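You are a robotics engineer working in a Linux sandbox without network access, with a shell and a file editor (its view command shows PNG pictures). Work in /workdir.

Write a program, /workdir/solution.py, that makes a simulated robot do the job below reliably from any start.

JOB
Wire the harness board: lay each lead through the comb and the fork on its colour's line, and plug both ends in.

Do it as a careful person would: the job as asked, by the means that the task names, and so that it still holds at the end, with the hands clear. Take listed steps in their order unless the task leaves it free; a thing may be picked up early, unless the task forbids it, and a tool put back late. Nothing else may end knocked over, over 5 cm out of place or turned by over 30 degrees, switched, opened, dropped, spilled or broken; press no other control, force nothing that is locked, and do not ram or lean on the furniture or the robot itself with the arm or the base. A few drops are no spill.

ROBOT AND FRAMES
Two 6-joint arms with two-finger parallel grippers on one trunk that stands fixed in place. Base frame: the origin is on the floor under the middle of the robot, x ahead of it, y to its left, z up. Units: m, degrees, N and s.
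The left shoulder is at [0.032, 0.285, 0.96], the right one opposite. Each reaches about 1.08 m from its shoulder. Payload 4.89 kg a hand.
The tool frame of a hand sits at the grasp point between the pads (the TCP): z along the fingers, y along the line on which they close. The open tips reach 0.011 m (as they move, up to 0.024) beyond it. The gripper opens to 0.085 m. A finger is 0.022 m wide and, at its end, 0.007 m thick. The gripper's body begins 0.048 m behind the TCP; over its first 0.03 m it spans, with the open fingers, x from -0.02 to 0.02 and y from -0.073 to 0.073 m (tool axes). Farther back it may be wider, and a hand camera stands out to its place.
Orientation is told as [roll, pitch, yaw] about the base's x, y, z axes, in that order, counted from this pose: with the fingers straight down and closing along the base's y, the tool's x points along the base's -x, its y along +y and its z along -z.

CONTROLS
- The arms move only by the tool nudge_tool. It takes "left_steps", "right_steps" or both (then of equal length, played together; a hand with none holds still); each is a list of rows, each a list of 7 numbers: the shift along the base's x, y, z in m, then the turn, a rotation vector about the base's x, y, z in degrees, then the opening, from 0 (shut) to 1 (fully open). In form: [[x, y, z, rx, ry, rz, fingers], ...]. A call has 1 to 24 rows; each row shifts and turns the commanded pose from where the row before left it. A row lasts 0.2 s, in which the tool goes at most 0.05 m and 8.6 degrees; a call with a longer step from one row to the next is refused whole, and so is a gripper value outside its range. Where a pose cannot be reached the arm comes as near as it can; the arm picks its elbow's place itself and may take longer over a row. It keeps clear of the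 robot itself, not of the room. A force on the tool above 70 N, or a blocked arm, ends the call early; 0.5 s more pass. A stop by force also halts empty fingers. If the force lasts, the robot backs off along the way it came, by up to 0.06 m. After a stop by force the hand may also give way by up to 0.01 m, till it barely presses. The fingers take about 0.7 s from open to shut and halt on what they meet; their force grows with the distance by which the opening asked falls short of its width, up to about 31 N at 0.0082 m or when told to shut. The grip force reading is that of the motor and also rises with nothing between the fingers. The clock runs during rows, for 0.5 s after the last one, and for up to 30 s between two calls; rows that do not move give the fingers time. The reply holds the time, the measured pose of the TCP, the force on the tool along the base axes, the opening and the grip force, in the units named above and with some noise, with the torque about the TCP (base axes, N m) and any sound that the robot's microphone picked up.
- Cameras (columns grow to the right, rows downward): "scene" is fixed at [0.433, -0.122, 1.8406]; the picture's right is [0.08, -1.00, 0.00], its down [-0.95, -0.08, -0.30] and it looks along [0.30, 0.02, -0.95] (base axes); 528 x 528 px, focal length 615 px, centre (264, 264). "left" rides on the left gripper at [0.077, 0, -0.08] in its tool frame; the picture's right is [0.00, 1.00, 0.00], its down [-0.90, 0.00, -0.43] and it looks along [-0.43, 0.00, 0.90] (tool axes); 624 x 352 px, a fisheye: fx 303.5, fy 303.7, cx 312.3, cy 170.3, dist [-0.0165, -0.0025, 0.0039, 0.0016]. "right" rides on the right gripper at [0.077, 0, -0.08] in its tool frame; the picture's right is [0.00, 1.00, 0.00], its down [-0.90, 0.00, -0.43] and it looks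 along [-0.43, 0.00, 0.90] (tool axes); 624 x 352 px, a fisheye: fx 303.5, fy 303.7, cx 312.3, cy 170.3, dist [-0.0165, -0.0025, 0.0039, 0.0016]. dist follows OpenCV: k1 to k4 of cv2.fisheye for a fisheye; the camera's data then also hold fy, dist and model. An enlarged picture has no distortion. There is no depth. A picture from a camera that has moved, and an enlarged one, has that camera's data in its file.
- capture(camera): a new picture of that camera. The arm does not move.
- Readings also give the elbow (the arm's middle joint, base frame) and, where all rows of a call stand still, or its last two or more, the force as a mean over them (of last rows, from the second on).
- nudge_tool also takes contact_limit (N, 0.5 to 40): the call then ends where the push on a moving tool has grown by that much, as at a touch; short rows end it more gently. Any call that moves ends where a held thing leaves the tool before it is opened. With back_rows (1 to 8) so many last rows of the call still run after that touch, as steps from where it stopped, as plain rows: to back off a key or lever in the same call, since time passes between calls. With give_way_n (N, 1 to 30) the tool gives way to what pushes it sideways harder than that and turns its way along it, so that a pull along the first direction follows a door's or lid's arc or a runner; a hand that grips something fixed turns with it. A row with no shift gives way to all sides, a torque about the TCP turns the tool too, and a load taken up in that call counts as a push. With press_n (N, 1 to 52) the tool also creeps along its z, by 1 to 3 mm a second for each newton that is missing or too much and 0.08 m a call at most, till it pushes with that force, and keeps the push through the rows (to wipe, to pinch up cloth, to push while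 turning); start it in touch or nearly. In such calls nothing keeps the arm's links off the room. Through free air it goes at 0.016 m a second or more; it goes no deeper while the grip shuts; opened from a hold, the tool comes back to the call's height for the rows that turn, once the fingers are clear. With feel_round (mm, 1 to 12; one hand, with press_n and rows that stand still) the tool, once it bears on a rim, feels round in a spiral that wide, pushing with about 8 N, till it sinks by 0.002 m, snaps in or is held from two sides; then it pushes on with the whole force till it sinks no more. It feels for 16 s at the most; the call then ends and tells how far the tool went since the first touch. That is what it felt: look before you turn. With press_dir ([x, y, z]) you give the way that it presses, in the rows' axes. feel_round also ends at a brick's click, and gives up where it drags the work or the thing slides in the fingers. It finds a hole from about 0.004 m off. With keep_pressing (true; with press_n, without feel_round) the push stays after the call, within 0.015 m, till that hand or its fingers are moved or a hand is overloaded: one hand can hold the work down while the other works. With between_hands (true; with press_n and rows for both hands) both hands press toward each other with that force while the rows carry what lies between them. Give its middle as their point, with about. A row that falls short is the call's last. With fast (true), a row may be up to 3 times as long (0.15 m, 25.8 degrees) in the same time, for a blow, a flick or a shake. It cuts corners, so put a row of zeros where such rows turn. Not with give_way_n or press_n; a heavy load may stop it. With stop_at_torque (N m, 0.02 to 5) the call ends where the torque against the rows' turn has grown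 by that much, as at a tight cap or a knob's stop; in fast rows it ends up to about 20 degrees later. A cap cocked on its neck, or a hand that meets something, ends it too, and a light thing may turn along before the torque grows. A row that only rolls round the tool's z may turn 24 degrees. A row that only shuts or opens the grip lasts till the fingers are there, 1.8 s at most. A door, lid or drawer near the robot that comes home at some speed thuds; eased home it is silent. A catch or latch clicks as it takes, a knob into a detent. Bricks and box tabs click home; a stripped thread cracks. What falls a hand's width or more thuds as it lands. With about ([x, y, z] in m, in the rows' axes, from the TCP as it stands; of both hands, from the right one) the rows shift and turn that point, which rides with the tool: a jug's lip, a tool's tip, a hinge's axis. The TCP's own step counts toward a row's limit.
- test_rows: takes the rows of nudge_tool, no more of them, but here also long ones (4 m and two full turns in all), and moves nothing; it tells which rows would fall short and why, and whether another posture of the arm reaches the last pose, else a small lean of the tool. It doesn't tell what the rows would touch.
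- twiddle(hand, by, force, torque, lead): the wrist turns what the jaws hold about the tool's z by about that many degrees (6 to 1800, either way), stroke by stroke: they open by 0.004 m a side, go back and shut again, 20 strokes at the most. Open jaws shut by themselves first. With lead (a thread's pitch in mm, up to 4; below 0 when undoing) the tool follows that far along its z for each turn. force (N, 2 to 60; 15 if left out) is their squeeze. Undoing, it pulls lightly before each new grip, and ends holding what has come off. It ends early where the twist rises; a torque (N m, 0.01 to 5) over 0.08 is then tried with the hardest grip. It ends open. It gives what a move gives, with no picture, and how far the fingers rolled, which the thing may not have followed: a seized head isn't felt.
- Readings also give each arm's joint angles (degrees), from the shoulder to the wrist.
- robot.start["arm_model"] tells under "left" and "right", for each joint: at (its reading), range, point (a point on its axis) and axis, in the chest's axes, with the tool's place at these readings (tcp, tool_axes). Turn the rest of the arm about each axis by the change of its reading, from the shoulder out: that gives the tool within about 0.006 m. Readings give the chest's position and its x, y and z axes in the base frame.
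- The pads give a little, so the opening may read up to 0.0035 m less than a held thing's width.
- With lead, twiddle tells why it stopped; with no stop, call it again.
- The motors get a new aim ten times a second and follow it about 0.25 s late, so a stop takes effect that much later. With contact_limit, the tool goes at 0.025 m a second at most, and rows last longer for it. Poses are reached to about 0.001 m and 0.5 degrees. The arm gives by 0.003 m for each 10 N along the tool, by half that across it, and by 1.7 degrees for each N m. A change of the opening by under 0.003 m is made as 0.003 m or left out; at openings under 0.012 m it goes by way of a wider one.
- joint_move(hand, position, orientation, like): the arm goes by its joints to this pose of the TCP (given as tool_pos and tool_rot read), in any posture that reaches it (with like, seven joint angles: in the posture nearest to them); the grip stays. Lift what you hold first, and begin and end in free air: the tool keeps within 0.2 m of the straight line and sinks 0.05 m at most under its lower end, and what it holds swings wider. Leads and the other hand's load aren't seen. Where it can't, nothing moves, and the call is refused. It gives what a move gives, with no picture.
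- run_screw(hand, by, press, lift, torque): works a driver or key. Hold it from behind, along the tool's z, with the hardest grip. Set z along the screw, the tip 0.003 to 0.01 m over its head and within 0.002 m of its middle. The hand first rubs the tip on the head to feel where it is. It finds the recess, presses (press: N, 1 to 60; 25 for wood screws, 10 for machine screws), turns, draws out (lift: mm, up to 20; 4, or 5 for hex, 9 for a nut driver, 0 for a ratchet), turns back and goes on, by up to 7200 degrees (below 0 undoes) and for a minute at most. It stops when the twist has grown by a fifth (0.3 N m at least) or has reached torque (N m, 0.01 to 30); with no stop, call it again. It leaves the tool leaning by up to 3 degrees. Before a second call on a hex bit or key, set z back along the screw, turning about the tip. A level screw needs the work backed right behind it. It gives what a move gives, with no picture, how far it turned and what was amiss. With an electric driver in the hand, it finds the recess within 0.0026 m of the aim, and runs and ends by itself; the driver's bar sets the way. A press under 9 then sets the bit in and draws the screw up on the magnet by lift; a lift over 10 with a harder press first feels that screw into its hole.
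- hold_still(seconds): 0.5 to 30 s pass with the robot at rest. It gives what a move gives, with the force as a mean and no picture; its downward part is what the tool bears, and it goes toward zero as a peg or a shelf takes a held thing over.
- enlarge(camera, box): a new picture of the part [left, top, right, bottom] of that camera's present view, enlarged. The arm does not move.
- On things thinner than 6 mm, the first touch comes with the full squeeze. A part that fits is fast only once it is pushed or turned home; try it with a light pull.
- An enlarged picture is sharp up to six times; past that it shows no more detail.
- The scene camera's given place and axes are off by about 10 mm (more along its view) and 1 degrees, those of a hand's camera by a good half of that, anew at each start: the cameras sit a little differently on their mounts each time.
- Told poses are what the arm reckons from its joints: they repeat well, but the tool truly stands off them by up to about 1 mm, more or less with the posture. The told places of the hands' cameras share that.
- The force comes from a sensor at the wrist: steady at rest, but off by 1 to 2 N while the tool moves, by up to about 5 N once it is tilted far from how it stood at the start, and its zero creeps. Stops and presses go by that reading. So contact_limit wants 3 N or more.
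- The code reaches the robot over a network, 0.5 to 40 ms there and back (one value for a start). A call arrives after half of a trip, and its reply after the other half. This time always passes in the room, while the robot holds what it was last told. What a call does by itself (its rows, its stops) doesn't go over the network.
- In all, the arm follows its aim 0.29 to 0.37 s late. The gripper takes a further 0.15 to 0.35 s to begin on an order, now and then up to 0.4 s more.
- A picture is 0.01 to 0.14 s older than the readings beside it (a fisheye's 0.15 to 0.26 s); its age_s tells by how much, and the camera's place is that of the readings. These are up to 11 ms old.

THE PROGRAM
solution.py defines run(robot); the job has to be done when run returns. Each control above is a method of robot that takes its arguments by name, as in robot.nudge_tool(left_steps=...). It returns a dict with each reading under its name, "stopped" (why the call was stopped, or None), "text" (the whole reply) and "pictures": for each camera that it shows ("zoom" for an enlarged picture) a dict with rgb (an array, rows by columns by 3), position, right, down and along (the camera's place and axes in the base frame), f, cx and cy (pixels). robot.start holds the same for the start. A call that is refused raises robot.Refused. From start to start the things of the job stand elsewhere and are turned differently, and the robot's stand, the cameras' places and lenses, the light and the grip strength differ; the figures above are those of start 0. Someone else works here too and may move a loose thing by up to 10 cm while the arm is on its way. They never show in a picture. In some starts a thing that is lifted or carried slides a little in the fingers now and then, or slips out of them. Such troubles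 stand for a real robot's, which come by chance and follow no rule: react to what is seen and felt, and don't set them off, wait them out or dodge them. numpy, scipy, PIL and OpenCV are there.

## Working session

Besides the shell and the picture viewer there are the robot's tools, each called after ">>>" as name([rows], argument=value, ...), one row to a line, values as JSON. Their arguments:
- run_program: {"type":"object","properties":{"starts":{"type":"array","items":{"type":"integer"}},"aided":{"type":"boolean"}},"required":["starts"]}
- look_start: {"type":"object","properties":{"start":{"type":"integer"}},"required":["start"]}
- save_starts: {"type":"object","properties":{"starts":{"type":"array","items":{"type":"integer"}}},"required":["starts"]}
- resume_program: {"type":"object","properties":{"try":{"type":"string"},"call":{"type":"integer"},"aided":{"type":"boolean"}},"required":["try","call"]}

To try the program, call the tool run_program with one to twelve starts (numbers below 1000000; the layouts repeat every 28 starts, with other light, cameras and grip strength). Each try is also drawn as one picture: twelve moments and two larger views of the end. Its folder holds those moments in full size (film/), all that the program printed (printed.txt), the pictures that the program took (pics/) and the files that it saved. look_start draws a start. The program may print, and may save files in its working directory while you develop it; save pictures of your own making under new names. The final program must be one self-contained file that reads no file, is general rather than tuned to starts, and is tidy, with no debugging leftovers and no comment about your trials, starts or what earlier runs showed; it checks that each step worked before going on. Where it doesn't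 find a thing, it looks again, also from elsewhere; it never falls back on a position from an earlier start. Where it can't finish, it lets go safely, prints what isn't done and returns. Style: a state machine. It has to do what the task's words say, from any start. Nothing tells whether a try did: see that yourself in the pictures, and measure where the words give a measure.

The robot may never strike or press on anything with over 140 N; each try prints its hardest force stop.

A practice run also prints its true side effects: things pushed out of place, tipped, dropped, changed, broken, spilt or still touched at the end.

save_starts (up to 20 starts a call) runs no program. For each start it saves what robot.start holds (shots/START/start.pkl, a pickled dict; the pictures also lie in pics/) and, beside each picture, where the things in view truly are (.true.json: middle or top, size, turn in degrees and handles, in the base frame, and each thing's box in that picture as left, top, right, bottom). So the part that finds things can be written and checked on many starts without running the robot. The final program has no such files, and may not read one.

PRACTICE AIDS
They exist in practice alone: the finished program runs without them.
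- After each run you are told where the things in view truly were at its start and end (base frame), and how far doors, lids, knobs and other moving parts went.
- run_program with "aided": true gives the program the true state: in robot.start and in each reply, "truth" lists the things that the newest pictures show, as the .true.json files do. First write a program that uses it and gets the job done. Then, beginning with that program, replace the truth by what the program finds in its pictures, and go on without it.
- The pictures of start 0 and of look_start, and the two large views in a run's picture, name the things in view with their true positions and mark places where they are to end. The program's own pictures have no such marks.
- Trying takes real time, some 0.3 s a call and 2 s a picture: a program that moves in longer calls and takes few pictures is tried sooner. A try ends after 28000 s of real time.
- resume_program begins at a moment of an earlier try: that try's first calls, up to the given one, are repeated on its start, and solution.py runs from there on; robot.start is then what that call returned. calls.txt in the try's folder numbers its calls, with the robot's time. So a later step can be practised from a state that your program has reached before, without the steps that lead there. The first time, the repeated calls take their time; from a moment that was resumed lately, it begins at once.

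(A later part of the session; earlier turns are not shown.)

```bash
cd /workdir && cat src/a_geometry.py src/c_rig.py
```

```text
"""Wires the harness board with two arms.

The board is found with the scene camera and then serves as the target on which
all three cameras are calibrated.  Each lead is taken by both plugs, plugged into
the junction, laid through the comb and its fork, and plugged into its holder.

Board frame: origin in the middle of the board's top face, y along the board
toward the junction, x across it toward the red line, z up.
Plug frame: origin in the middle of the body, y toward the nose, z through the
wide faces.  Lengths are in metres and angles in degrees.
"""
import collections
import functools
import itertools
import math

import cv2
import numpy as np
from scipy import ndimage, sparse
from scipy.optimize import least_squares
from scipy.sparse.csgraph import dijkstra
from scipy.spatial import ConvexHull, KDTree
from scipy.spatial.transform import Rotation

MM = 0.001
EX, EY, EZ = np.eye(3)


# --------------------------------------------------------------------------
# Geometry
# --------------------------------------------------------------------------

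def turn(vector):
    """Rotation matrix of a rotation vector in degrees."""
    return Rotation.from_rotvec(vector, degrees=True).as_matrix()


def turn_vector(matrix):
    return Rotation.from_matrix(matrix).as_rotvec(degrees=True)


def unit(vector):
    return vector / np.maximum(np.linalg.norm(vector, axis=-1, keepdims=True), 1e-12)


def length(vector):
    return float(np.linalg.norm(vector))


def level(vector):
    return vector * (1.0, 1.0, 0.0)


def bearing(vector):
    return math.degrees(math.atan2(vector[1], vector[0]))


def mm(*values):
    return np.array(values, float) * MM


class Pose:
    """A rigid transform: place p and axes R (as columns)."""

    def __init__(self, p=(0.0, 0.0, 0.0), R=np.eye(3)):
        self.p, self.R = np.array(p, float), np.array(R, float)

    @staticmethod
    def of(six):
        return Pose(six[:3], turn(six[3:]))

    def six(self):
        return np.r_[self.p, turn_vector(self.R)]

    def __matmul__(self, other):
        return Pose(self(other.p), self.R @ other.R)

    def __call__(self, points):
        return np.asarray(points) @ self.R.T + self.p

    def inv(self):
        return Pose(-self.p @ self.R, self.R.T)

    def shifted(self, shift):
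        return Pose(self.p + shift, self.R)


def flat_plug(middle, heading):
    """Pose of a plug that lies flat with its nose toward this bearing."""
    return Pose(middle, turn((heading - 90) * EZ))


def spread(metres, degrees):
    """Standard deviations of a small rigid motion."""
    return np.r_[np.broadcast_to(metres, 3), np.broadcast_to(degrees, 3)].astype(float)


def robust_fit(residuals, start, sigma, scale):
    """Gauss-Newton with Cauchy weights and a zero-mean Gaussian prior."""
    x = np.array(start, float)
    steps = np.diag(sigma * 1e-3)
    for _ in range(5):
        r = residuals(x)
        J = np.column_stack([(residuals(x + step) - r) / 1e-3 for step in steps])
        weight = 1.0 / (scale ** 2 + r ** 2)
        x -= sigma * np.linalg.solve(J.T @ (J * weight[:, None]) + np.eye(len(x)),
                                     J.T @ (weight * r) + x / sigma)
    return x


def box_corners(low, high):
    return np.array(list(itertools.product(*zip(low, high))))


# --------------------------------------------------------------------------
# Dimensions of the board, a lead, a finger and the wiring chart
# --------------------------------------------------------------------------

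BENCH_HEIGHTS = (0.55, 0.95)
BENCH_AREA = (mm(-220, -620), mm(400, 620))
BOARD_HALF = mm(95, 309.3)
TABLE_Z = -12 * MM
JUNCTION_BOX = (mm(-79, 254, 0), mm(79, 296, 38))
PORT_Z = 20 * MM
COMB_Y = 74.7 * MM
SLOT_PITCH = 18 * MM
PIN_HEIGHT = 42 * MM
PIN_RADIUS = 2.5 * MM
BODY_HALF = mm(9, 13, 7)
BODY_CHAMFER = 1.2 * MM
BOOT_END = mm(0, -23, 0)
CORD_RADIUS = 2 * MM
FULL_GAP = 85 * MM
FINGERTIP = 24 * MM
FINGER_WIDTH = 22 * MM
CHART_HALF, CHART_LEAN, CHART_MIDDLE = 210 * MM, 26.0, mm(70, 0, 0)


class Line:
    """One colour's way over the board: port, comb slot, fork, holder.

    Beyond the fork, its spare cord has room at an angle to one side: the bow, counted toward x.
    """

    def __init__(self, name, channel, xs, ys, cord_length, bow):
        port_x, slot_x, fork_x, holder_x = mm(*xs)
        fork_y, bend_y, holder_y = mm(*ys)
        self.name, self.channel, self.cord_length, self.bow = name, channel, cord_length, bow
        self.comb = np.array([slot_x, COMB_Y, 0.0])
        self.fork = np.array([fork_x, fork_y, 0.0])
        self.mouth = {"junction": Pose([port_x, JUNCTION_BOX[0][1], PORT_Z]),
                      "holder": Pose([holder_x, holder_y, PORT_Z], turn(180 * EZ))}
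        self.label = np.array([port_x, 273.4 * MM, JUNCTION_BOX[1][2]])
        self.holder_box = (np.array([holder_x, holder_y, 0.0]) + mm(-16, -32, 0),
                           np.array([holder_x, holder_y, 0.0]) + mm(16, 0, 36))
        self.holder = np.mean(self.holder_box, axis=0)
        self.printed = np.array([(x, y, 0.0) for x, y in (
            (port_x, JUNCTION_BOX[0][1]), (port_x, 189.4 * MM), (slot_x, COMB_Y + 35 * MM),
            (slot_x, COMB_Y - 30 * MM), (fork_x, fork_y + 30 * MM), (fork_x, fork_y - 30 * MM),
            (holder_x, bend_y), (holder_x, holder_y))])

    def seat(self, end):
        """Pose of a plug that is home at this end."""
        return self.mouth[end] @ Pose(-BODY_HALF[1] * EY)


LINES = [Line("red", 0, (60, 27, 62, 68), (-45.0, -140, -189.9), 0.443, 25),
         Line("blue", 1, (20, 9, 20, 23), (-109.6, -215, -264.3), 0.518, -10),
         Line("yellow", 2, (-20, -9, -20, -23), (-109.6, -215, -264.3), 0.518, 10),
         Line("green", 3, (-60, -27, -62, -68), (-45.0, -140, -189.9), 0.443, -25)]
WHITE, DARK = 4, 5
PINS = np.unique(np.round([slot + side * SLOT_PITCH / 2 * EX for line in LINES
                           for slot in (line.comb, line.fork) for side in (-1, 1)], 6), axis=0)
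BLOCKS = [JUNCTION_BOX] + [line.holder_box for line in LINES]


def along_polyline(corners, spacing, margin=0.0):
    """Evenly spaced points on a polyline, away from its corners, and their tangents."""
    points, tangents = [], []
    for a, b in zip(corners[:-1], corners[1:]):
        span = length(b - a)
        for s in np.linspace(margin, span - margin, max(2, round(span / spacing))):
            points.append(a + unit(b - a) * s)
            tangents.append(unit(b - a))
    return np.array(points), np.array(tangents)


def rectangle(middle, u, v):
    return np.array([middle + a * u + b * v for a, b in ((-1, -1), (1, -1), (1, 1), (-1, 1), (-1, -1))])


class Marks:
    """Sample points of one printed stripe or edge of the board."""

    def __init__(self, corners, spacing, margin, channel, width, facing=EZ):
        self.points, self.tangents = along_polyline(corners, spacing, margin)
        self.channel, self.width, self.facing = channel, width, facing


def board_marks():
    marks = [Marks(rectangle(np.zeros(3), 89 * MM * EX, 303.25 * MM * EY), 12 * MM, 8 * MM, DARK, 0.5 * MM)]
    for line in LINES:
        marks.append(Marks(line.printed, 7 * MM, 7 * MM, line.channel, 2.4 * MM))
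        marks.append(Marks(rectangle(line.label, 15.15 * MM * EX, 15.15 * MM * EY),
                           5 * MM, 5 * MM, line.channel, None))
        for mouth in line.mouth.values():
            marks.append(Marks(rectangle(mouth.p, 7 * MM * EX, 5 * MM * EZ), 2 * MM, 1.5 * MM,
                               WHITE, 0.8 * MM, -mouth.R[:, 1]))
    return marks


MARKS = board_marks()
BODY_CORNERS = np.array([sign * (BODY_HALF - BODY_CHAMFER * (1 - axis))
                         for sign in box_corners([-1] * 3, [1] * 3) for axis in np.eye(3)])


# --------------------------------------------------------------------------
# The robot, addressed in the board frame
# --------------------------------------------------------------------------

HANDS = ("left", "right")
SIDE = {"left": 1, "right": -1}
OTHER = {"left": "right", "right": "left"}
FINGERS_DOWN = np.diag([-1.0, 1.0, -1.0])
CAMERA_MOUNT = Pose((0.077, 0.0, -0.08))
CAMERA_LOOK = unit(np.array([-0.43, 0.0, 0.90]))
FINGER_SECTIONS = np.array([(0, 11, 7), (4.5, 7.5, 13.5), (10, 11, 7), (16, 7.5, 13.5), (23, 11, 7), (32, 15, 14),
                            (38, 15, 30), (50, 15, 39), (62, 18, 48), (78, 20, 58)]) * MM
CAMERA_SECTIONS = np.array([(96, 60, 78), (107, 60, 92), (135, 72, 105)]) * MM
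FOREARM_RADIUS = 66 * MM
MAX_YAW = 135.0
ROW_SHIFT, ROW_TURN, ROWS_PER_CALL = 0.046, 8.0, 24


class Trouble(Exception):
    """A step did not work out."""


def attitude(yaw, lean=(0.0, 0.0, 0.0)):
    """Tool axes: fingers down, turned by yaw, then leaned by a level rotation vector."""
    return turn(lean) @ turn(yaw * EZ) @ FINGERS_DOWN


def yaw_and_lean(R):
    axis = np.cross(-EZ, R[:, 2])
    lean = unit(axis) * math.degrees(math.atan2(length(axis), -R[2, 2]))
    return bearing((turn(-lean) @ R @ FINGERS_DOWN)[:, 0]), lean


def between(a, b, share):
    """A tool pose part way from a to b; the wrist never turns through its back."""
    (yaw_a, lean_a), (yaw_b, lean_b) = yaw_and_lean(a.R), yaw_and_lean(b.R)
    return Pose(a.p + share * (b.p - a.p),
                attitude(yaw_a + share * (yaw_b - yaw_a), lean_a + share * (lean_b - lean_a)))


def looking_at(point, distance, R):
    """The tool pose with these axes whose camera has the point in its middle."""
    return Pose(point - R @ (CAMERA_MOUNT.p + distance * CAMERA_LOOK), R)


def outline(rise, xs, ys):
    """Points round a section of the hand, at a height over the fingertips (tool frame)."""
    middle = np.array([np.mean(xs), np.mean(ys), FINGERTIP - MM - rise])
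    spacing = min(6 * MM, 2.5 * MM + rise / 12)
    return along_polyline(rectangle(middle, np.ptp(xs) / 2 * EX, np.ptp(ys) / 2 * EY), spacing)[0]


def finger_points(gap):
    """Points on each of the two fingers at this opening."""
    return [np.vstack([outline(rise, (-half, half), (side * gap / 2, side * (gap / 2 + thickness)))
                       for rise, half, thickness in FINGER_SECTIONS]) for side in (-1, 1)]


@functools.lru_cache(maxsize=32)
def hand_points(gap):
    camera = [outline(rise, (near, far), mm(-17, 17)) for rise, near, far in along_polyline(CAMERA_SECTIONS, 6 * MM)[0]]
    return np.vstack(finger_points(gap) + camera)


class Arm:
    """Link lengths of one arm, taken from the robot's model of it."""

    def __init__(self, model, chest):
        points, axes = np.array(model["point"]), np.array(model["axis"])
        tool_z = np.array(model["tool_axes"])[2]
        wrist = points[6] + tool_z * ((points[5] - points[6]) @ tool_z)
        self.shoulder = chest + points[0]
        self.tool = length(np.array(model["tcp"]) - wrist)
        self.offset = (wrist - points[0]) @ axes[1]
        self.wrist_link = abs((wrist - points[5]) @ axes[5])
        self.span = sum(length(np.cross(points[i] - points[j], axes[1])) for i, j in ((3, 1), (4, 3)))

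    def forearm_end(self, tool):
        """Where the forearm ends when the tool has this pose (base frame)."""
        wrist = tool.p - self.tool * tool.R[:, 2] - self.shoulder
        heading = math.radians(bearing(wrist)) - math.asin(np.clip(self.offset / length(wrist[:2]), -1, 1))
        across = np.array([-math.sin(heading), math.cos(heading), 0.0])
        return self.shoulder + wrist - self.offset * across - self.wrist_link * unit(np.cross(tool.R[:, 2], across))


class Rig:
    """Moves the hands and takes calibrated views."""

    def __init__(self, robot):
        self.robot, self.reading = robot, robot.start
        self.board = Pose()
        self.scene_error = Pose()
        self.mount_error = {hand: Pose() for hand in HANDS}
        self.aim = {hand: self.told(hand) for hand in HANDS}
        self.opening = {hand: 1.0 for hand in HANDS}
        chest = np.array(robot.start["chest position"])
        self.arms = {hand: Arm(robot.start["arm_model"][hand], chest) for hand in HANDS}
        self.lens = dict(robot.start["pictures"])
        self.lens_on_tool = {hand: self.told(hand).inv() @ told_camera(self.lens[hand]) for hand in HANDS}

    def told(self, hand):
        R = Rotation.from_euler("xyz", self.reading[hand + "_tool_rot"], degrees=True).as_matrix()
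        return Pose(self.reading[hand + "_tool_pos"], R @ FINGERS_DOWN)

    def tool(self, hand):
        return self.board.inv() @ self.told(hand)

    def gap(self, hand):
        return self.reading[hand + "_finger_gap"]

    def force(self, hand):
        return np.array(self.reading[hand + "_wrist_force"]) @ self.board.R

    def heard(self, sound):
        return sound in (self.reading.get("heard") or "")

    def slack(self, hand, tool):
        """How much farther the arm could stretch than this pose needs."""
        arm = self.arms[hand]
        return arm.span - length(arm.forearm_end(self.board @ tool) - arm.shoulder)

    def forearm_height(self, hand, tool):
        return self.arms[hand].forearm_end(self.board @ tool)[2] - FOREARM_RADIUS - self.board.p[2]

    def within_reach(self, hand, tool, pivot=None):
        """The pose, leaned about the pivot as little as the arm's length needs."""
        pivot = tool.p if pivot is None else pivot
        outward = unit(level(pivot - self.board.inv()(self.arms[hand].shoulder)))
        for angle in range(0, 56, 2):
            leaned = Pose(pivot, turn(angle * np.cross(outward, EZ))) @ tool.shifted(-pivot)
            if self.slack(hand, leaned) > 12 * MM:
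                return leaned
        raise Trouble(f"a place is out of the {hand} hand's reach")

    def move(self, paths, gaps=None, step=ROW_SHIFT, settle=0, loaded=False, **options):
        """Takes each hand through its list of poses, in step with the other.

        Rows count from where the hand was found after the last move; if that one ended
        loaded, with the arm sprung, they count from where it was told to be.
        Gives the reason why the robot stopped early, or None.
        """
        for hand, gap in (gaps or {}).items():
            self.opening[hand] = min(1.0, gap / FULL_GAP)
        poses = {hand: [self.aim[hand]] for hand in paths}
        for targets in zip(*paths.values()):
            legs = {hand: (poses[hand][-1], self.board @ target) for hand, target in zip(paths, targets)}
            count = max(self._row_count(a, b, step) for a, b in legs.values())
            for hand, (a, b) in legs.items():
                poses[hand] += [between(a, b, (i + 1) / count) for i in range(count)]
        for hand in paths:
            poses[hand] += [poses[hand][-1]] * settle
        for first in range(0, len(next(iter(poses.values()))) - 1, ROWS_PER_CALL):
            stopped = self._play({hand: poses[hand][first:first + ROWS_PER_CALL + 1] for hand in paths}, loaded, options)
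            if stopped:
                return stopped
        return None

    @staticmethod
    def _row_count(a, b, step):
        (yaw_a, lean_a), (yaw_b, lean_b) = yaw_and_lean(a.R), yaw_and_lean(b.R)
        swing = math.hypot(yaw_b - yaw_a, length(lean_b - lean_a)) + 0.3 * length(lean_b - lean_a)
        return max(1, math.ceil(length(b.p - a.p) / step), math.ceil(swing / ROW_TURN))

    def _play(self, poses, loaded, options):
        rows = {hand + "_steps": [[*map(float, b.p - a.p), *map(float, turn_vector(b.R @ a.R.T)), self.opening[hand]]
                                  for a, b in zip(path[:-1], path[1:])] for hand, path in poses.items()}
        self.reading = self.robot.nudge_tool(**rows, **options)
        self.aim = {hand: self.told(hand) for hand in HANDS}
        if self.reading["stopped"]:
            return self.reading["stopped"]
        for hand, path in poses.items():
            if loaded:
                self.aim[hand] = path[-1]
            elif length(self.aim[hand].p - path[-1].p) > 15 * MM:
                return f"the {hand} hand fell short"
        return None

    def go(self, hand, *poses, gap=None, **options):
        return self.move({hand: list(poses)}, None if gap is None else {hand: gap}, **options)

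    def grip(self, hands, gap):
        self.move({hand: [self.tool(hand)] for hand in hands}, {hand: gap for hand in hands})

    def _camera(self, name, told):
        if name == "scene":
            return self.board.inv() @ self.scene_error @ told
        mount = self.told(name) @ CAMERA_MOUNT
        return self.board.inv() @ mount @ self.mount_error[name] @ mount.inv() @ told

    def enlarge(self, name, point, width):
        """A view that shows about this width around the point."""
        lens = self.lens[name]
        told = told_camera(lens) if name == "scene" else self.told(name) @ self.lens_on_tool[name]
        local = self._camera(name, told).inv()(point)
        rows, columns = lens["rgb"].shape[:2]
        half = min(lens["f"] * width / length(local) / 2, rows / 2 if name == "scene" else 0.4 * rows)
        middle = np.clip(project(lens, local), half, np.array([columns, rows]) - half)
        return self.zoom(name, middle, half)

    def zoom(self, name, middle, half):
        """A view of a square of the camera's pixels."""
        box = [int(round(value)) for value in (*(middle - half), *(middle + half))]
        picture = self.robot.enlarge(camera=name, box=box)["pictures"]["zoom"]
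        fingers = None if name == "scene" else [self.tool(name)(finger) for finger in finger_points(self.gap(name))]
        return View(picture, self._camera(name, told_camera(picture)), fingers)
```

```bash
cd /workdir && cat src/*.py > solution.py && python3 -m pyflakes solution.py; python3 -m py_compile solution.py && cp -r src dev/src_037
```

```text
python3.13: No module named pyflakes
```

>>> run_program(starts=[100,101,102,103,104,105,106,107])

```text
start 100: the program ran to its end; ended at 351 s after 271 calls; force stops 0; side effects: none; picture: runs/038_start100/film.png
truly, at the start (base frame, m): sensor lead middle [0.909, -0.108, 0.745]; lead plug middle [0.928, 0.132, 0.747], turned 4.0 degrees; lead plug middle [0.873, -0.348, 0.747], turned 175.0 degrees; sensor lead middle [0.971, -0.027, 0.743]; lead plug middle [0.978, 0.255, 0.747], turned -1.0 degrees; lead plug middle [0.964, -0.309, 0.747], turned 179.0 degrees; sensor lead middle [0.896, 0.07, 0.743]; lead plug middle [0.9, 0.351, 0.747], turned 0.0 degrees; lead plug middle [0.896, -0.211, 0.747], turned 177.0 degrees; sensor lead middle [0.649, 0.008, 0.743]; lead plug middle [0.64, 0.252, 0.747], turned 2.0 degrees; lead plug middle [0.656, -0.237, 0.747], turned -178.0 degrees
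truly, at the end (base frame, m): sensor lead middle [0.83, 0.02, 0.758]; lead plug middle [0.838, 0.242, 0.772], turned 0.0 degrees; lead plug middle [0.846, -0.177, 0.772], turned 179.0 degrees; sensor lead middle [0.776, -0.006, 0.761]; lead plug middle [0.798, 0.242, 0.772], turned 0.0 degrees; lead plug middle [0.801, -0.252, 0.772], turned 180.0 degrees; sensor lead middle [0.767, -0.025, 0.758]; lead plug middle [0.758, 0.242, 0.772], turned 0.0 degrees; lead plug middle [0.755, -0.252, 0.772], turned 179.0 degrees; sensor lead middle [0.721, 0.019, 0.758]; lead plug middle [0.718, 0.242, 0.772], turned 0.0 degrees; lead plug middle [0.71, -0.177, 0.772], turned -180.0 degrees
All four leads are wired.

start 101: the program ran to its end; ended at 335 s after 266 calls; force stops 0; side effects: none; picture: runs/038_start101/film.png
truly, at the start (base frame, m): sensor lead middle [0.945, -0.012, 0.743]; lead plug middle [0.945, 0.233, 0.747], turned 0.0 degrees; lead plug middle [0.945, -0.256, 0.747], turned -180.0 degrees; sensor lead middle [0.896, -0.123, 0.743]; lead plug middle [0.887, 0.159, 0.747], turned 2.0 degrees; lead plug middle [0.927, -0.403, 0.747], turned -175.0 degrees; sensor lead middle [0.909, 0.114, 0.743]; lead plug middle [0.892, 0.396, 0.747], turned 3.0 degrees; lead plug middle [0.922, -0.168, 0.747], turned -178.0 degrees; sensor lead middle [0.65, -0.061, 0.743]; lead plug middle [0.64, 0.183, 0.747], turned 2.0 degrees; lead plug middle [0.66, -0.305, 0.747], turned -178.0 degrees
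truly, at the end (base frame, m): sensor lead middle [0.834, 0.018, 0.759]; lead plug middle [0.838, 0.242, 0.772], turned 0.0 degrees; lead plug middle [0.846, -0.177, 0.772], turned 180.0 degrees; sensor lead middle [0.788, -0.024, 0.759]; lead plug middle [0.798, 0.242, 0.772], turned 0.0 degrees; lead plug middle [0.801, -0.252, 0.772], turned 180.0 degrees; sensor lead middle [0.772, -0.024, 0.758]; lead plug middle [0.758, 0.242, 0.772], turned 0.0 degrees; lead plug middle [0.755, -0.252, 0.772], turned 180.0 degrees; sensor lead middle [0.721, 0.019, 0.758]; lead plug middle [0.718, 0.242, 0.772], turned 0.0 degrees; lead plug middle [0.71, -0.177, 0.772], turned -180.0 degrees
All four leads are wired.

start 102: the program ran to its end; ended at 409 s after 324 calls; force stops 0; side effects: none; picture: runs/038_start102/film.png
truly, at the start (base frame, m): sensor lead middle [0.944, -0.123, 0.743]; lead plug middle [0.944, 0.122, 0.747], turned 0.0 degrees; lead plug middle [0.943, -0.367, 0.747], turned 180.0 degrees; sensor lead middle [1.005, -0.154, 0.743]; lead plug middle [1.003, 0.128, 0.747], turned 0.0 degrees; lead plug middle [1.006, -0.436, 0.747], turned -180.0 degrees; sensor lead middle [0.889, -0.153, 0.743]; lead plug middle [0.893, 0.129, 0.747], turned -1.0 degrees; lead plug middle [0.885, -0.435, 0.747], turned 179.0 degrees; sensor lead middle [0.658, -0.031, 0.743]; lead plug middle [0.67, 0.213, 0.747], turned -3.0 degrees; lead plug middle [0.645, -0.275, 0.747], turned 177.0 degrees
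truly, at the end (base frame, m): sensor lead middle [0.833, -0.081, 0.758]; lead plug middle [0.838, 0.142, 0.772], turned 0.0 degrees; lead plug middle [0.846, -0.277, 0.772], turned 179.0 degrees; sensor lead middle [0.776, -0.106, 0.761]; lead plug middle [0.798, 0.142, 0.772], turned 0.0 degrees; lead plug middle [0.801, -0.352, 0.772], turned 180.0 degrees; sensor lead middle [0.771, -0.124, 0.758]; lead plug middle [0.758, 0.142, 0.772], turned 0.0 degrees; lead plug middle [0.755, -0.352, 0.772], turned 179.0 degrees; sensor lead middle [0.721, -0.081, 0.758]; lead plug middle [0.718, 0.142, 0.772], turned 1.0 degrees; lead plug middle [0.71, -0.277, 0.772], turned -180.0 degrees
red: a plug has slipped out of the fingers
All four leads are wired.

start 103: the program ran to its end; ended at 391 s after 307 calls; force stops 0; side effects: none; picture: runs/038_start103/film.png
truly, at the start (base frame, m): sensor lead middle [0.945, -0.051, 0.743]; lead plug middle [0.958, 0.193, 0.747], turned -6.0 degrees; lead plug middle [0.943, -0.296, 0.747], turned 180.0 degrees; sensor lead middle [0.998, 0.042, 0.743]; lead plug middle [1.004, 0.323, 0.747], turned -1.0 degrees; lead plug middle [0.992, -0.24, 0.747], turned 179.0 degrees; sensor lead middle [0.921, -0.014, 0.743]; lead plug middle [0.948, 0.267, 0.747], turned -8.0 degrees; lead plug middle [0.906, -0.295, 0.747], turned 176.0 degrees; sensor lead middle [0.668, -0.064, 0.743]; lead plug middle [0.668, 0.18, 0.747], turned 0.0 degrees; lead plug middle [0.666, -0.309, 0.747], turned 180.0 degrees
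truly, at the end (base frame, m): sensor lead middle [0.833, -0.032, 0.758]; lead plug middle [0.838, 0.192, 0.772], turned -1.0 degrees; lead plug middle [0.846, -0.227, 0.772], turned 180.0 degrees; sensor lead middle [0.787, -0.074, 0.759]; lead plug middle [0.798, 0.192, 0.772], turned 0.0 degrees; lead plug middle [0.801, -0.302, 0.772], turned -180.0 degrees; sensor lead middle [0.772, -0.074, 0.758]; lead plug middle [0.758, 0.192, 0.772], turned 0.0 degrees; lead plug middle [0.755, -0.302, 0.772], turned 180.0 degrees; sensor lead middle [0.721, -0.031, 0.758]; lead plug middle [0.718, 0.192, 0.772], turned 1.0 degrees; lead plug middle [0.71, -0.227, 0.772], turned 180.0 degrees
All four leads are wired.

start 104: the program ran to its end; ended at 388 s after 301 calls; force stops 0; side effects: none; picture: runs/038_start104/film.png
truly, at the start (base frame, m): sensor lead middle [0.943, 0.1, 0.743]; lead plug middle [0.943, 0.344, 0.747], turned 0.0 degrees; lead plug middle [0.943, -0.145, 0.747], turned 180.0 degrees; sensor lead middle [0.987, 0.166, 0.743]; lead plug middle [0.982, 0.448, 0.747], turned 1.0 degrees; lead plug middle [0.991, -0.116, 0.747], turned -179.0 degrees; sensor lead middle [0.894, 0.159, 0.743]; lead plug middle [0.882, 0.44, 0.747], turned 2.0 degrees; lead plug middle [0.906, -0.123, 0.747], turned -178.0 degrees; sensor lead middle [0.647, 0.046, 0.743]; lead plug middle [0.667, 0.289, 0.747], turned -5.0 degrees; lead plug middle [0.628, -0.198, 0.747], turned 175.0 degrees
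truly, at the end (base frame, m): sensor lead middle [0.83, 0.12, 0.759]; lead plug middle [0.838, 0.342, 0.772], turned 0.0 degrees; lead plug middle [0.846, -0.077, 0.772], turned 180.0 degrees; sensor lead middle [0.792, 0.08, 0.759]; lead plug middle [0.798, 0.342, 0.772], turned 0.0 degrees; lead plug middle [0.801, -0.152, 0.772], turned 180.0 degrees; sensor lead middle [0.764, 0.08, 0.758]; lead plug middle [0.758, 0.342, 0.772], turned 0.0 degrees; lead plug middle [0.755, -0.152, 0.772], turned 180.0 degrees; sensor lead middle [0.72, 0.119, 0.758]; lead plug middle [0.718, 0.342, 0.772], turned 0.0 degrees; lead plug middle [0.71, -0.077, 0.772], turned -180.0 degrees
All four leads are wired.

start 105: the program ran to its end; ended at 365 s after 281 calls; force stops 0; side effects: none; picture: runs/038_start105/film.png
truly, at the start (base frame, m): sensor lead middle [0.956, -0.109, 0.743]; lead plug middle [1.033, 0.116, 0.747], turned -35.0 degrees; lead plug middle [0.954, -0.35, 0.747], turned -171.0 degrees; sensor lead middle [0.912, 0.066, 0.744]; lead plug middle [0.878, 0.344, 0.747], turned -1.0 degrees; lead plug middle [0.99, -0.202, 0.747], turned -155.0 degrees; sensor lead middle [0.894, 0.036, 0.744]; lead plug middle [0.917, 0.316, 0.747], turned -3.0 degrees; lead plug middle [0.891, -0.245, 0.747], turned 178.0 degrees; sensor lead middle [0.642, -0.052, 0.743]; lead plug middle [0.652, 0.192, 0.747], turned -2.0 degrees; lead plug middle [0.631, -0.296, 0.747], turned 177.0 degrees
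truly, at the end (base frame, m): sensor lead middle [0.834, 0.018, 0.759]; lead plug middle [0.838, 0.242, 0.772], turned 0.0 degrees; lead plug middle [0.846, -0.177, 0.772], turned 180.0 degrees; sensor lead middle [0.776, -0.006, 0.761]; lead plug middle [0.798, 0.242, 0.772], turned 0.0 degrees; lead plug middle [0.801, -0.252, 0.772], turned 180.0 degrees; sensor lead middle [0.772, -0.023, 0.758]; lead plug middle [0.758, 0.242, 0.772], turned -1.0 degrees; lead plug middle [0.755, -0.252, 0.772], turned 180.0 degrees; sensor lead middle [0.721, 0.019, 0.758]; lead plug middle [0.718, 0.242, 0.772], turned 0.0 degrees; lead plug middle [0.71, -0.177, 0.772], turned -180.0 degrees
All four leads are wired.

start 106: the program ran to its end; ended at 411 s after 311 calls; force stops 0; side effects: none; picture: runs/038_start106/film.png
truly, at the start (base frame, m): sensor lead middle [0.952, -0.082, 0.744]; lead plug middle [0.961, 0.161, 0.747], turned 1.0 degrees; lead plug middle [0.942, -0.325, 0.747], turned -176.0 degrees; sensor lead middle [0.952, 0.065, 0.744]; lead plug middle [0.925, 0.341, 0.747], turned 0.0 degrees; lead plug middle [1.065, -0.182, 0.747], turned -138.0 degrees; sensor lead middle [0.927, -0.083, 0.743]; lead plug middle [0.89, 0.195, 0.747], turned 11.0 degrees; lead plug middle [0.982, -0.358, 0.747], turned -173.0 degrees; sensor lead middle [0.671, 0.032, 0.743]; lead plug middle [0.674, 0.276, 0.747], turned 0.0 degrees; lead plug middle [0.666, -0.213, 0.747], turned 179.0 degrees
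truly, at the end (base frame, m): sensor lead middle [0.83, 0.02, 0.758]; lead plug middle [0.838, 0.242, 0.772], turned 0.0 degrees; lead plug middle [0.846, -0.177, 0.772], turned -180.0 degrees; sensor lead middle [0.783, -0.021, 0.758]; lead plug middle [0.798, 0.242, 0.772], turned 0.0 degrees; lead plug middle [0.801, -0.252, 0.772], turned -180.0 degrees; sensor lead middle [0.768, -0.026, 0.76]; lead plug middle [0.758, 0.242, 0.772], turned 0.0 degrees; lead plug middle [0.755, -0.252, 0.771], turned -180.0 degrees; sensor lead middle [0.721, 0.019, 0.758]; lead plug middle [0.718, 0.242, 0.772], turned 0.0 degrees; lead plug middle [0.71, -0.177, 0.772], turned -180.0 degrees
All four leads are wired.

start 107: the program ran to its end; ended at 1624 s after 1218 calls; force stops 0; side effects: none; picture: runs/038_start107/film.png
truly, at the start (base frame, m): sensor lead middle [0.957, -0.103, 0.743]; lead plug middle [0.948, 0.141, 0.747], turned 2.0 degrees; lead plug middle [0.965, -0.348, 0.747], turned -178.0 degrees; sensor lead middle [0.972, 0.008, 0.743]; lead plug middle [0.966, 0.29, 0.747], turned 1.0 degrees; lead plug middle [0.976, -0.274, 0.747], turned -179.0 degrees; sensor lead middle [0.911, -0.073, 0.743]; lead plug middle [0.911, 0.209, 0.747], turned 0.0 degrees; lead plug middle [0.911, -0.355, 0.747], turned 180.0 degrees; sensor lead middle [0.633, 0.026, 0.743]; lead plug middle [0.631, 0.271, 0.747], turned 0.0 degrees; lead plug middle [0.633, -0.218, 0.747], turned -180.0 degrees
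truly, at the end (base frame, m): sensor lead middle [0.829, 0.02, 0.759]; lead plug middle [0.838, 0.242, 0.772], turned -1.0 degrees; lead plug middle [0.846, -0.177, 0.772], turned 179.0 degrees; sensor lead middle [0.784, -0.023, 0.759]; lead plug middle [0.798, 0.242, 0.772], turned 0.0 degrees; lead plug middle [0.801, -0.252, 0.772], turned 179.0 degrees; sensor lead middle [0.776, -0.023, 0.757]; lead plug middle [0.758, 0.242, 0.772], turned 1.0 degrees; lead plug middle [0.768, -0.242, 0.76], turned 156.0 degrees; sensor lead middle [0.719, 0.018, 0.759]; lead plug middle [0.718, 0.242, 0.772], turned 1.0 degrees; lead plug middle [0.71, -0.177, 0.772], turned 180.0 degrees
green: the plug has slid to the fingertips
yellow: the plug does not go home in the holder
yellow: the plug does not go home in the holder
yellow: the plug does not go home in the holder
yellow: the plug does not go home in the holder
yellow: the plug has slid to the fingertips
yellow: the plug has slid to the fingertips
yellow: the plug does not go home in the holder
yellow: the plug does not go home in the holder
yellow: the plug has slid to the fingertips
yellow: the plug has slid to the fingertips
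yellow: the plug has slid to the fingertips
yellow: the plug does not go home in the holder
red: the plug does not go home in the holder
red: the plug does not go home in the holder
red: the plug has slid to the fingertips
red: the plug does not go home in the holder
red: the plug does not go home in the holder
blue: the plug does not go home in the holder
blue: the plug does not sit properly in the fingers
green: the plug does not go home in the holder
green: the plug has slid to the fingertips
green: the plug does not go home in the holder
green: the plug has slid to the fingertips
Not wired: yellow
```

```bash
cd /workdir && ls runs/038_start107 && grep -n -i "snap\|click\|heard" runs/038_start107/calls.txt | head -30; head -c 1500 runs/038_start107/calls.txt; ls runs/038_start107/pics | wc -l
```

```text
calls.txt
film
film.png
pics
printed.txt
solution.py
1 2.5 s nudge_tool
2 2.5 s capture
3 6.2 s nudge_tool
4 6.3 s enlarge
5 6.4 s enlarge
6 8.7 s nudge_tool
7 8.7 s enlarge
8 8.9 s enlarge
9 12.8 s nudge_tool
10 12.8 s enlarge
11 13.0 s enlarge
12 16.1 s nudge_tool
13 16.1 s enlarge
14 16.3 s enlarge
15 20.1 s nudge_tool
16 20.2 s enlarge
17 20.2 s enlarge
18 20.3 s enlarge
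19 20.4 s enlarge
20 20.5 s enlarge
21 20.5 s enlarge
22 20.6 s enlarge
23 20.7 s enlarge
24 20.7 s enlarge
25 25.3 s nudge_tool
26 25.4 s enlarge
27 25.5 s enlarge
28 26.9 s nudge_tool
29 28.8 s nudge_tool
30 30.1 s nudge_tool
31 32.8 s nudge_tool
32 32.8 s enlarge
33 32.9 s enlarge
34 35.5 s nudge_tool
35 37.7 s nudge_tool
36 39.2 s nudge_tool
37 40.5 s nudge_tool
38 42.2 s nudge_tool
39 44.1 s nudge_tool
40 45.5 s nudge_tool
41 46.6 s nudge_tool
42 49.5 s nudge_tool
43 49.5 s enlarge
44 49.6 s enlarge
45 49.7 s enlarge
46 49.7 s enlarge
47 49.8 s enlarge
48 49.9 s enlarge
49 49.9 s enlarge
50 50.0 s enlarge
51 50.1 s enlarge
52 55.5 s nudge_tool
53 55.5 s enlarge
54 55.7 s enlarge
55 57.1 s nudge_tool
56 59.0 s nudge_tool
57 60.5 s nudge_tool
58 63.2 s nudge_tool
59 63.2 s enlarge
60 63.3 s enlarge
61 69.5 s nudge_tool
62 72.3 s nudge_tool
63 72.4 s enlarge
64 74.0 s nudge_tool
65 77.6 s nudge_tool
66 79.1 s nudge_tool
67 79.9 s nudge_tool
68 81.2 s nudge_tool
69 82.3 s nudge_tool
70 82.3 s enlarge
71 85.4 s nudge_tool
72 85.4 s enlarge
73 87.8 s nudge_tool
74 87.8 s enlarge
75 90.2 s nudge_tool
76 90.2 s enlarge
77 92.2 s nudge_tool
78 92.2 s enlarge
791066
```

View /workdir/runs/038_start107/film.png

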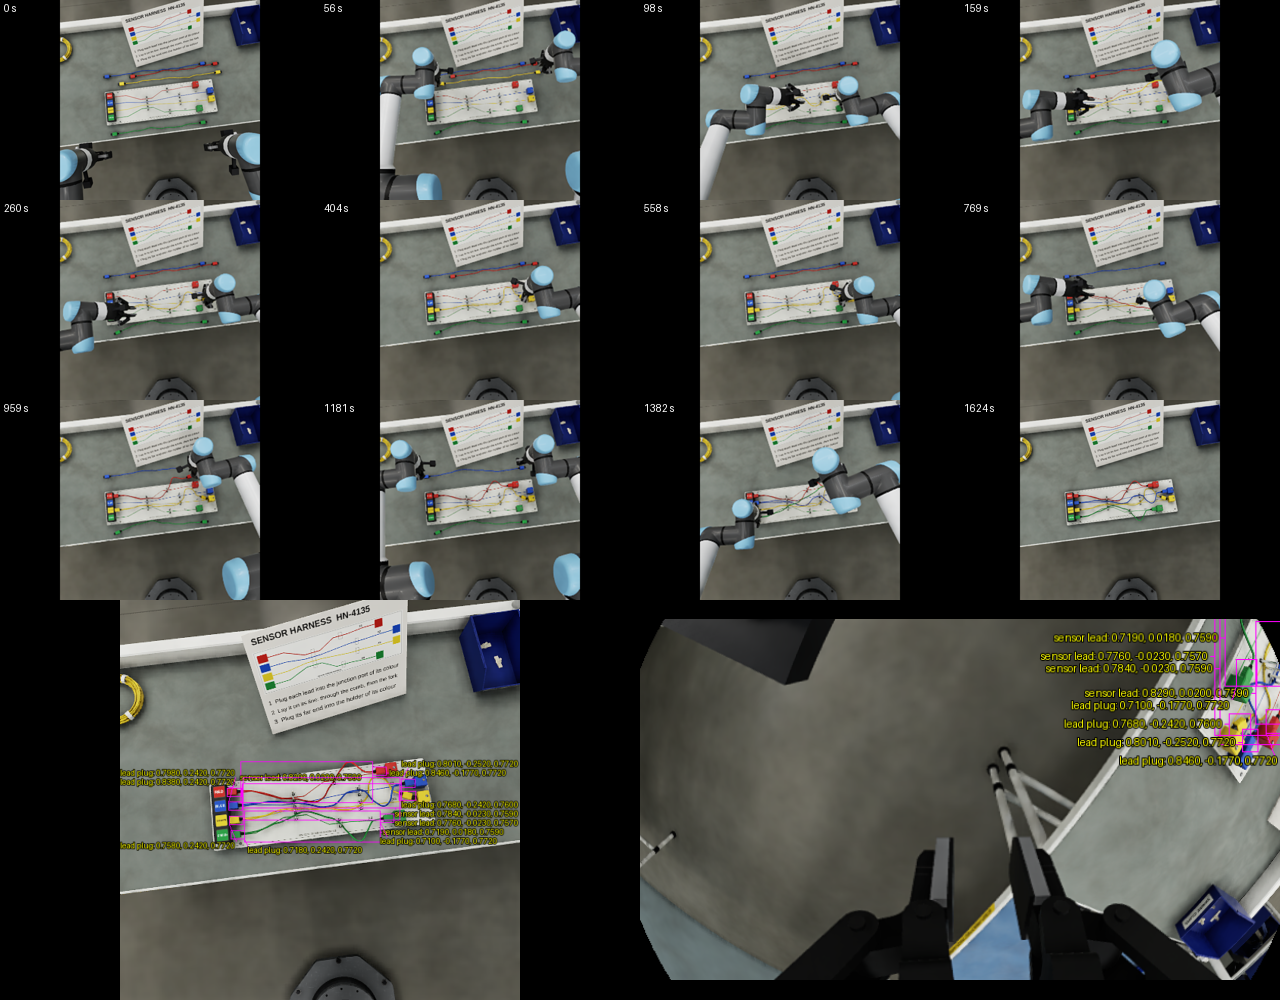

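```bash
cd /workdir && bash dev/mk.sh "ABORT=4" "TMAX=700"; cat dev/c.sh dev/s.sh dev/v.py; cat src/b_vision.py | sed -n 1,260p
```

```text
# compact: c.sh RUN
grep -E "^== |^!!|bench" runs/$1/out.txt | grep -vE "^==.* (lay_|plug_j|plug_h|carry|grasp)" | sed 's/^== //; s/ t[0-9]* / /' | awk '{ if ($1=="bench") {sub(/ *bench /,""); gsub(/[, ]+/," "); gsub(/\047/,""); print} else printf "%s| ", $0 }' | cut -c1-${2:-400}
#!/bin/bash
# compact log of runs
for d in /workdir/runs/$1/; do echo "#### $(basename $d)"; grep -v '  mv n\|solve_mounts\|best_plug_fit\|force on the tool changed' $d/out.txt | awk '/cord_offset/{printf " %s:%s", $2,$5; next} /^==/{printf "%s%s %s %s", ($4=="survey"?"\n":" | "), $2,$3,$4; if($4=="look")printf " %s",$5; next} /bench/{next} /\| snap/{next} {printf "\n%s\n",$0}' | cut -c1-900; echo; done
"""v.py RUNDIR COLS WIDTH n n n  -> view/a.png"""
import sys,pickle,cv2,glob
sys.path.insert(0,'/workdir/dev')
from mont import mont
d='/workdir/runs/'+sys.argv[1]; ims=[]
for n in sys.argv[4:]:
    name,(pic,cam,fing),tools=pickle.load(open(d+'/log/v%03d.pkl'%int(n),'rb'))
    im=pic['rgb'][...,::-1].copy(); cv2.putText(im,n,(4,40),0,1.4,(255,0,255),3); ims.append(im)
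cv2.imwrite('/workdir/view/a.png',mont(ims,int(sys.argv[2]),int(sys.argv[3]) or None))


# --------------------------------------------------------------------------
# Pictures
# --------------------------------------------------------------------------

def told_camera(picture):
    axes = np.column_stack([picture["right"], picture["down"], picture["along"]])
    return Pose(picture["position"], Rotation.from_matrix(axes).as_matrix())


def project(picture, local):
    """Pixels of points given in the camera's own axes (pinhole or fisheye)."""
    x, y, z = np.moveaxis(local, -1, 0)
    if picture.get("model") == "fisheye":
        radius = np.maximum(np.hypot(x, y), 1e-9)
        angle = np.arctan2(radius, z)
        gain = angle * np.polyval([*picture["dist"][::-1], 1.0], angle ** 2) / radius
    else:
        gain = 1.0 / np.maximum(z, 1e-3)
    return np.stack([picture["f"] * x * gain + picture["cx"],
                     picture.get("fy", picture["f"]) * y * gain + picture["cy"]], axis=-1) - 0.5


def sight_line(picture, pixel):
    """The direction, in the camera's own axes, that a pixel looks along."""
    offset = (np.asarray(pixel) + 0.5 - (picture["cx"], picture["cy"])) / picture["f"]
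    if picture.get("model") == "fisheye":
        return np.r_[unit(offset) * math.sin(length(offset)), math.cos(length(offset))]
    return np.r_[offset, 1.0]


def sample(image, pixels):
    return cv2.remap(image, pixels[..., 0].astype(np.float32), pixels[..., 1].astype(np.float32),
                     cv2.INTER_LINEAR, borderMode=cv2.BORDER_REPLICATE)


def colour_channels(rgb):
    """How red, blue, yellow, green, white and dark each pixel is."""
    r, g, b = np.moveaxis(rgb.astype(np.float32), -1, 0)
    return np.stack([r - np.maximum(g, b), b - np.maximum(r, g), np.minimum(r, g) - b,
                     g - np.maximum(r, b), rgb.min(axis=-1), 255 - (r + g + b) / 3])


def colour_masks(rgb):
    """For each of the four colours, the pixels that plainly have it."""
    chroma = colour_channels(rgb)[:4]
    return (chroma > 0.27 * rgb.max(axis=-1) + 6) & (chroma >= chroma.max(axis=0))


def disc(radius):
    size = 2 * max(1, round(radius)) + 1
    return cv2.getStructuringElement(cv2.MORPH_ELLIPSE, (size, size))


def morph(mask, operation, radius):
    return cv2.morphologyEx(mask.astype(np.uint8), operation, disc(radius)) > 0


class View:
    """A picture with its camera's pose, and the corners of its hand's fingers, in the board frame."""

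    def __init__(self, picture, camera, fingers=None):
        self.picture, self.camera, self.fingers = picture, camera, fingers
        self.rgb = np.ascontiguousarray(picture["rgb"])
        self.channels = colour_channels(self.rgb)
        self.masks = colour_masks(self.rgb)

    def pixels(self, points, camera=None):
        return project(self.picture, (camera or self.camera).inv()(points))

    def shows(self, pixels, margin=2):
        rows, columns = self.rgb.shape[:2]
        return np.all((pixels > margin) & (pixels < np.array([columns, rows]) - 1 - margin), axis=-1)

    def scale(self, points):
        """Pixels per metre at these points."""
        return self.picture["f"] / np.linalg.norm(points - self.camera.p, axis=-1)

    def hidden(self):
        """The pixels that the blocks on the board and the camera's own fingers cover."""
        hidden = np.zeros(self.rgb.shape[:2], np.uint8)
        for corners in [box_corners(low - 1.5 * MM, high + 1.5 * MM) for low, high in BLOCKS] + (self.fingers or []):
            if self.camera.inv()(corners)[:, 2].min() > 0.01:
                cv2.fillConvexPoly(hidden, cv2.convexHull(np.round(self.pixels(corners)).astype(np.int32)), 255)
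        return hidden

    def on_plane(self, pixel, z):
        """The point at height z that a pixel looks at."""
        ray = self.camera.R @ sight_line(self.picture, pixel)
        return self.camera.p + ray * (z - self.camera.p[2]) / ray[2]

    def blobs(self, channel, radius):
        """Middles and areas of the patches of a colour that hold a disc of this radius."""
        mask = morph(morph(self.masks[channel], cv2.MORPH_CLOSE, radius * 0.8), cv2.MORPH_OPEN, radius)
        _, _, stats, middles = cv2.connectedComponentsWithStats(mask.astype(np.uint8))
        return list(zip(middles[1:], stats[1:, cv2.CC_STAT_AREA]))

    def profiles(self, channel, pixels, normals, offsets):
        return sample(self.channels[channel], pixels[:, None] + offsets[None, :, None] * normals[:, None])


def stripe_offsets(profiles, offsets, contrast):
    """Middle of the single stripe in each profile, and whether there is one."""
    base = np.maximum(profiles[:, 0], profiles[:, -1])[:, None]
    rise = profiles.max(axis=1, keepdims=True) - base
    weight = np.clip(profiles - base - 0.4 * rise, 0, None)
    single = (np.diff((weight > 0).astype(int), axis=1) == 1).sum(axis=1) == 1
    return weight @ offsets / np.maximum(weight.sum(axis=1), 1e-6), single & (rise[:, 0] > contrast)


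def edge_offsets(profiles, offsets, contrast):
    """Where a colour ends for the last time in each profile, and whether it does."""
    profiles = np.maximum(profiles, 0)
    count, size = profiles.shape
    rows = np.arange(count)
    near = max(2, round(3.0 / (offsets[1] - offsets[0])))
    inside = profiles > np.maximum(0.3 * profiles.max(axis=1, keepdims=True), 0.6 * contrast)
    last = size - 1 - np.argmax(inside[:, ::-1], axis=1)
    window = np.clip(last[:, None] + np.arange(-near, near + 1), 0, size - 1)
    fall = np.clip(-np.diff(profiles[rows[:, None], window], axis=1), 0, None)
    weight = np.clip(fall - 0.3 * fall.max(axis=1, keepdims=True), 0, None)
    middles = (offsets[window[:, 1:]] + offsets[window[:, :-1]]) / 2
    found = inside.any(axis=1) & (last < size - 2) & (fall.sum(axis=1) > 0.6 * contrast)
    return (weight * middles).sum(axis=1) / np.maximum(weight.sum(axis=1), 1e-6), found


def match_marks(view, reach):
    """The board's marks as found within reach of where the view expects them."""
    matches = []
    for marks in MARKS:
        if marks.channel >= WHITE and reach > 2.5 * MM:
            continue
        pixels = view.pixels(marks.points)
        keep = view.shows(pixels, 6) & (unit(view.camera.p - marks.points) @ marks.facing > 0.4)
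        if not keep.any():
            continue
        points, pixels = marks.points[keep], pixels[keep]
        tangents = unit(view.pixels(points + MM * marks.tangents[keep]) - pixels)
        normals = np.column_stack([-tangents[:, 1], tangents[:, 0]])
        half = (reach + (marks.width or 0) * 0.8) * view.scale(points).mean() + 2
        offsets = np.arange(-half, half, 0.5)
        profiles = view.profiles(marks.channel, pixels, normals, offsets)
        if marks.width:
            shift, found = stripe_offsets(profiles, offsets, 25 if marks.channel < WHITE else 12)
        else:
            shift, found = edge_offsets(profiles, offsets, 40)
        matches.append(np.c_[points, pixels + normals * shift[:, None], normals][found])
    return np.concatenate(matches) if matches else np.zeros((0, 7))


def align_view(view, reaches, sigma):
    """Moves the view's camera until the board's marks fit; gives the number that do."""
    start, x, good = view.camera, np.zeros(6), 0
    for reach in reaches:
        found = match_marks(view, reach)
        if len(found) < 12:
            view.camera = start
            return 0
        points, pixels, normals = found[:, :3], found[:, 3:5], found[:, 5:]

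        def residuals(six):
            return ((view.pixels(points, start @ Pose.of(six)) - pixels) * normals).sum(axis=1)

        x = robust_fit(residuals, x, sigma, max(0.4, 0.2 * reach * view.scale(points).mean()))
        view.camera = start @ Pose.of(x)
        good = int((np.abs(residuals(x)) < 0.7).sum())
    return good


def block_blobs(view, distance):
    """For each colour, the pixels that may be the middle of its label or holder."""
    scale = view.picture["f"] / distance
    return [[middle for middle, area in view.blobs(line.channel, 7 * MM * scale)
             if (15 * MM * scale) ** 2 < area < (65 * MM * scale) ** 2] for line in LINES]


def pair_blocks(view, blobs, within):
    """Pairs the labels and holders with the nearest blobs of their colour."""
    pairs = []
    for line, middles in zip(LINES, blobs):
        for point in (line.label, line.holder):
            misses = [length(middle - view.pixels(point)) / view.scale(point) for middle in middles]
            if misses and min(misses) < within:
                pairs.append((point, middles[int(np.argmin(misses))]))
    return pairs


def align_to_blocks(view, pairs, sigma):
    start = view.camera
    points, pixels = map(np.array, zip(*pairs))
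    x = np.zeros(6)
    for scale in (20 * MM, 4 * MM):
        x = robust_fit(lambda six: (view.pixels(points, start @ Pose.of(six)) - pixels).ravel(),
                       x, sigma, scale * view.scale(points).mean())
    view.camera = start @ Pose.of(x)


def acquire(view, distance):
    """Aligns a view whose camera pose is only roughly known; gives the number of marks that fit."""
    pairs = pair_blocks(view, block_blobs(view, distance), 70 * MM)
    if len(pairs) < 3:
        return 0
    sigma = spread(0.03, 1.5)
    align_to_blocks(view, pairs, sigma)
    return align_view(view, mm(7, 5, 3, 2, 1.2, 0.8), sigma)


def board_guesses(picture, distance):
    """Poses of the level board (base frame) that fit the coloured blocks in a picture, the likeliest first.

    The wiring chart shows the same pattern smaller, which makes it seem to lie far below any bench.
    """
    told = told_camera(picture)
    view = View(picture, told)
    blobs = block_blobs(view, distance)
    guesses = []
    for line in LINES:
        model = line.label - line.holder
        for label, holder in itertools.permutations(blobs[line.channel], 2):
            view.camera = told
            a, b = (view.on_plane(pixel, told.p[2] - 1.0) for pixel in (label, holder))
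            R = turn((bearing(a - b) - bearing(model)) * EZ)
            rough = Pose(told.p + (a - told.p) * length(model[:2]) / length(a - b) - R @ line.label, R)
            view.camera = rough.inv() @ told
            pairs = pair_blocks(view, blobs, 25 * MM) if BENCH_HEIGHTS[0] < rough.p[2] < BENCH_HEIGHTS[1] else []
            if len(pairs) < 6:
                continue
            points, pixels = map(np.array, zip(*pairs))

            def residuals(six):
                return (view.pixels(Pose.of(six)(points)) - pixels).ravel()

            x = robust_fit(residuals, np.zeros(6), spread(0.05, (0.001, 0.001, 5)), 2.0)
            guesses.append((np.sum(1 / (1 + (residuals(x) / 3) ** 2)), rough @ Pose.of(x)))
    return [board for _, board in sorted(guesses, key=lambda guess: -guess[0])]


def solve_mounts(board, shots):
    """The board's pose and each hand camera's error on its mount.

    A shot is (hand, told camera pose in the base frame, true one in the board frame).
    """
    hands = sorted({hand for hand, _, _ in shots})

    def unpack(x):
        return (board @ Pose.of(np.r_[x[:3], 0, 0, x[3]]),
                {hand: Pose.of(x[4 + 6 * i:10 + 6 * i]) for i, hand in enumerate(hands)})

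    def residuals(x):
        moved, mounts = unpack(x)
        return np.concatenate([((moved @ true).inv() @ told @ mounts[hand]).six() / spread(0.4 * MM, 0.08)
                               for hand, told, true in shots])

    sigma = np.r_[0.03, 0.03, 0.03, 2.0, np.tile(spread((0.008, 0.008, 0.016), 0.7), len(hands))]
    x = np.zeros(len(sigma))
    fit = least_squares(lambda u: np.r_[residuals(u * sigma), u], x)
    return (*unpack(fit.x * sigma), float(np.abs(residuals(fit.x * sigma)).max()))
```

>>> run_program(starts=[107])

```text
start 107: the program ran to its end; ended at 278 s after 206 calls; force stops 0; side effects: hb green lead b is still touched; picture: runs/039_start107/film.png
truly, at the start (base frame, m): sensor lead middle [0.957, -0.103, 0.743]; lead plug middle [0.948, 0.141, 0.747], turned 2.0 degrees; lead plug middle [0.965, -0.348, 0.747], turned -178.0 degrees; sensor lead middle [0.972, 0.008, 0.743]; lead plug middle [0.966, 0.29, 0.747], turned 1.0 degrees; lead plug middle [0.976, -0.274, 0.747], turned -179.0 degrees; sensor lead middle [0.911, -0.073, 0.743]; lead plug middle [0.911, 0.209, 0.747], turned 0.0 degrees; lead plug middle [0.911, -0.355, 0.747], turned 180.0 degrees; sensor lead middle [0.633, 0.026, 0.743]; lead plug middle [0.631, 0.271, 0.747], turned 0.0 degrees; lead plug middle [0.633, -0.218, 0.747], turned -180.0 degrees
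truly, at the end (base frame, m): sensor lead middle [0.957, -0.103, 0.743]; lead plug middle [0.948, 0.141, 0.747], turned 2.0 degrees; lead plug middle [0.965, -0.348, 0.747], turned -178.0 degrees; sensor lead middle [0.972, 0.008, 0.743]; lead plug middle [0.966, 0.29, 0.747], turned 1.0 degrees; lead plug middle [0.976, -0.274, 0.747], turned -179.0 degrees; sensor lead middle [0.911, -0.073, 0.743]; lead plug middle [0.911, 0.209, 0.747], turned 0.0 degrees; lead plug middle [0.911, -0.355, 0.747], turned 180.0 degrees; sensor lead middle [0.717, 0.019, 0.767]; lead plug middle [0.718, 0.242, 0.772], turned 0.0 degrees; lead plug middle [0.714, -0.167, 0.806], turned -160.0 degrees; wiring chart middle [1.137, -0.073, 0.873], turned -79.0 degrees
green: the plug does not go home in the holder
green: the plug does not go home in the holder
green: the plug does not go home in the holder
green: the plug has slid to the fingertips
```

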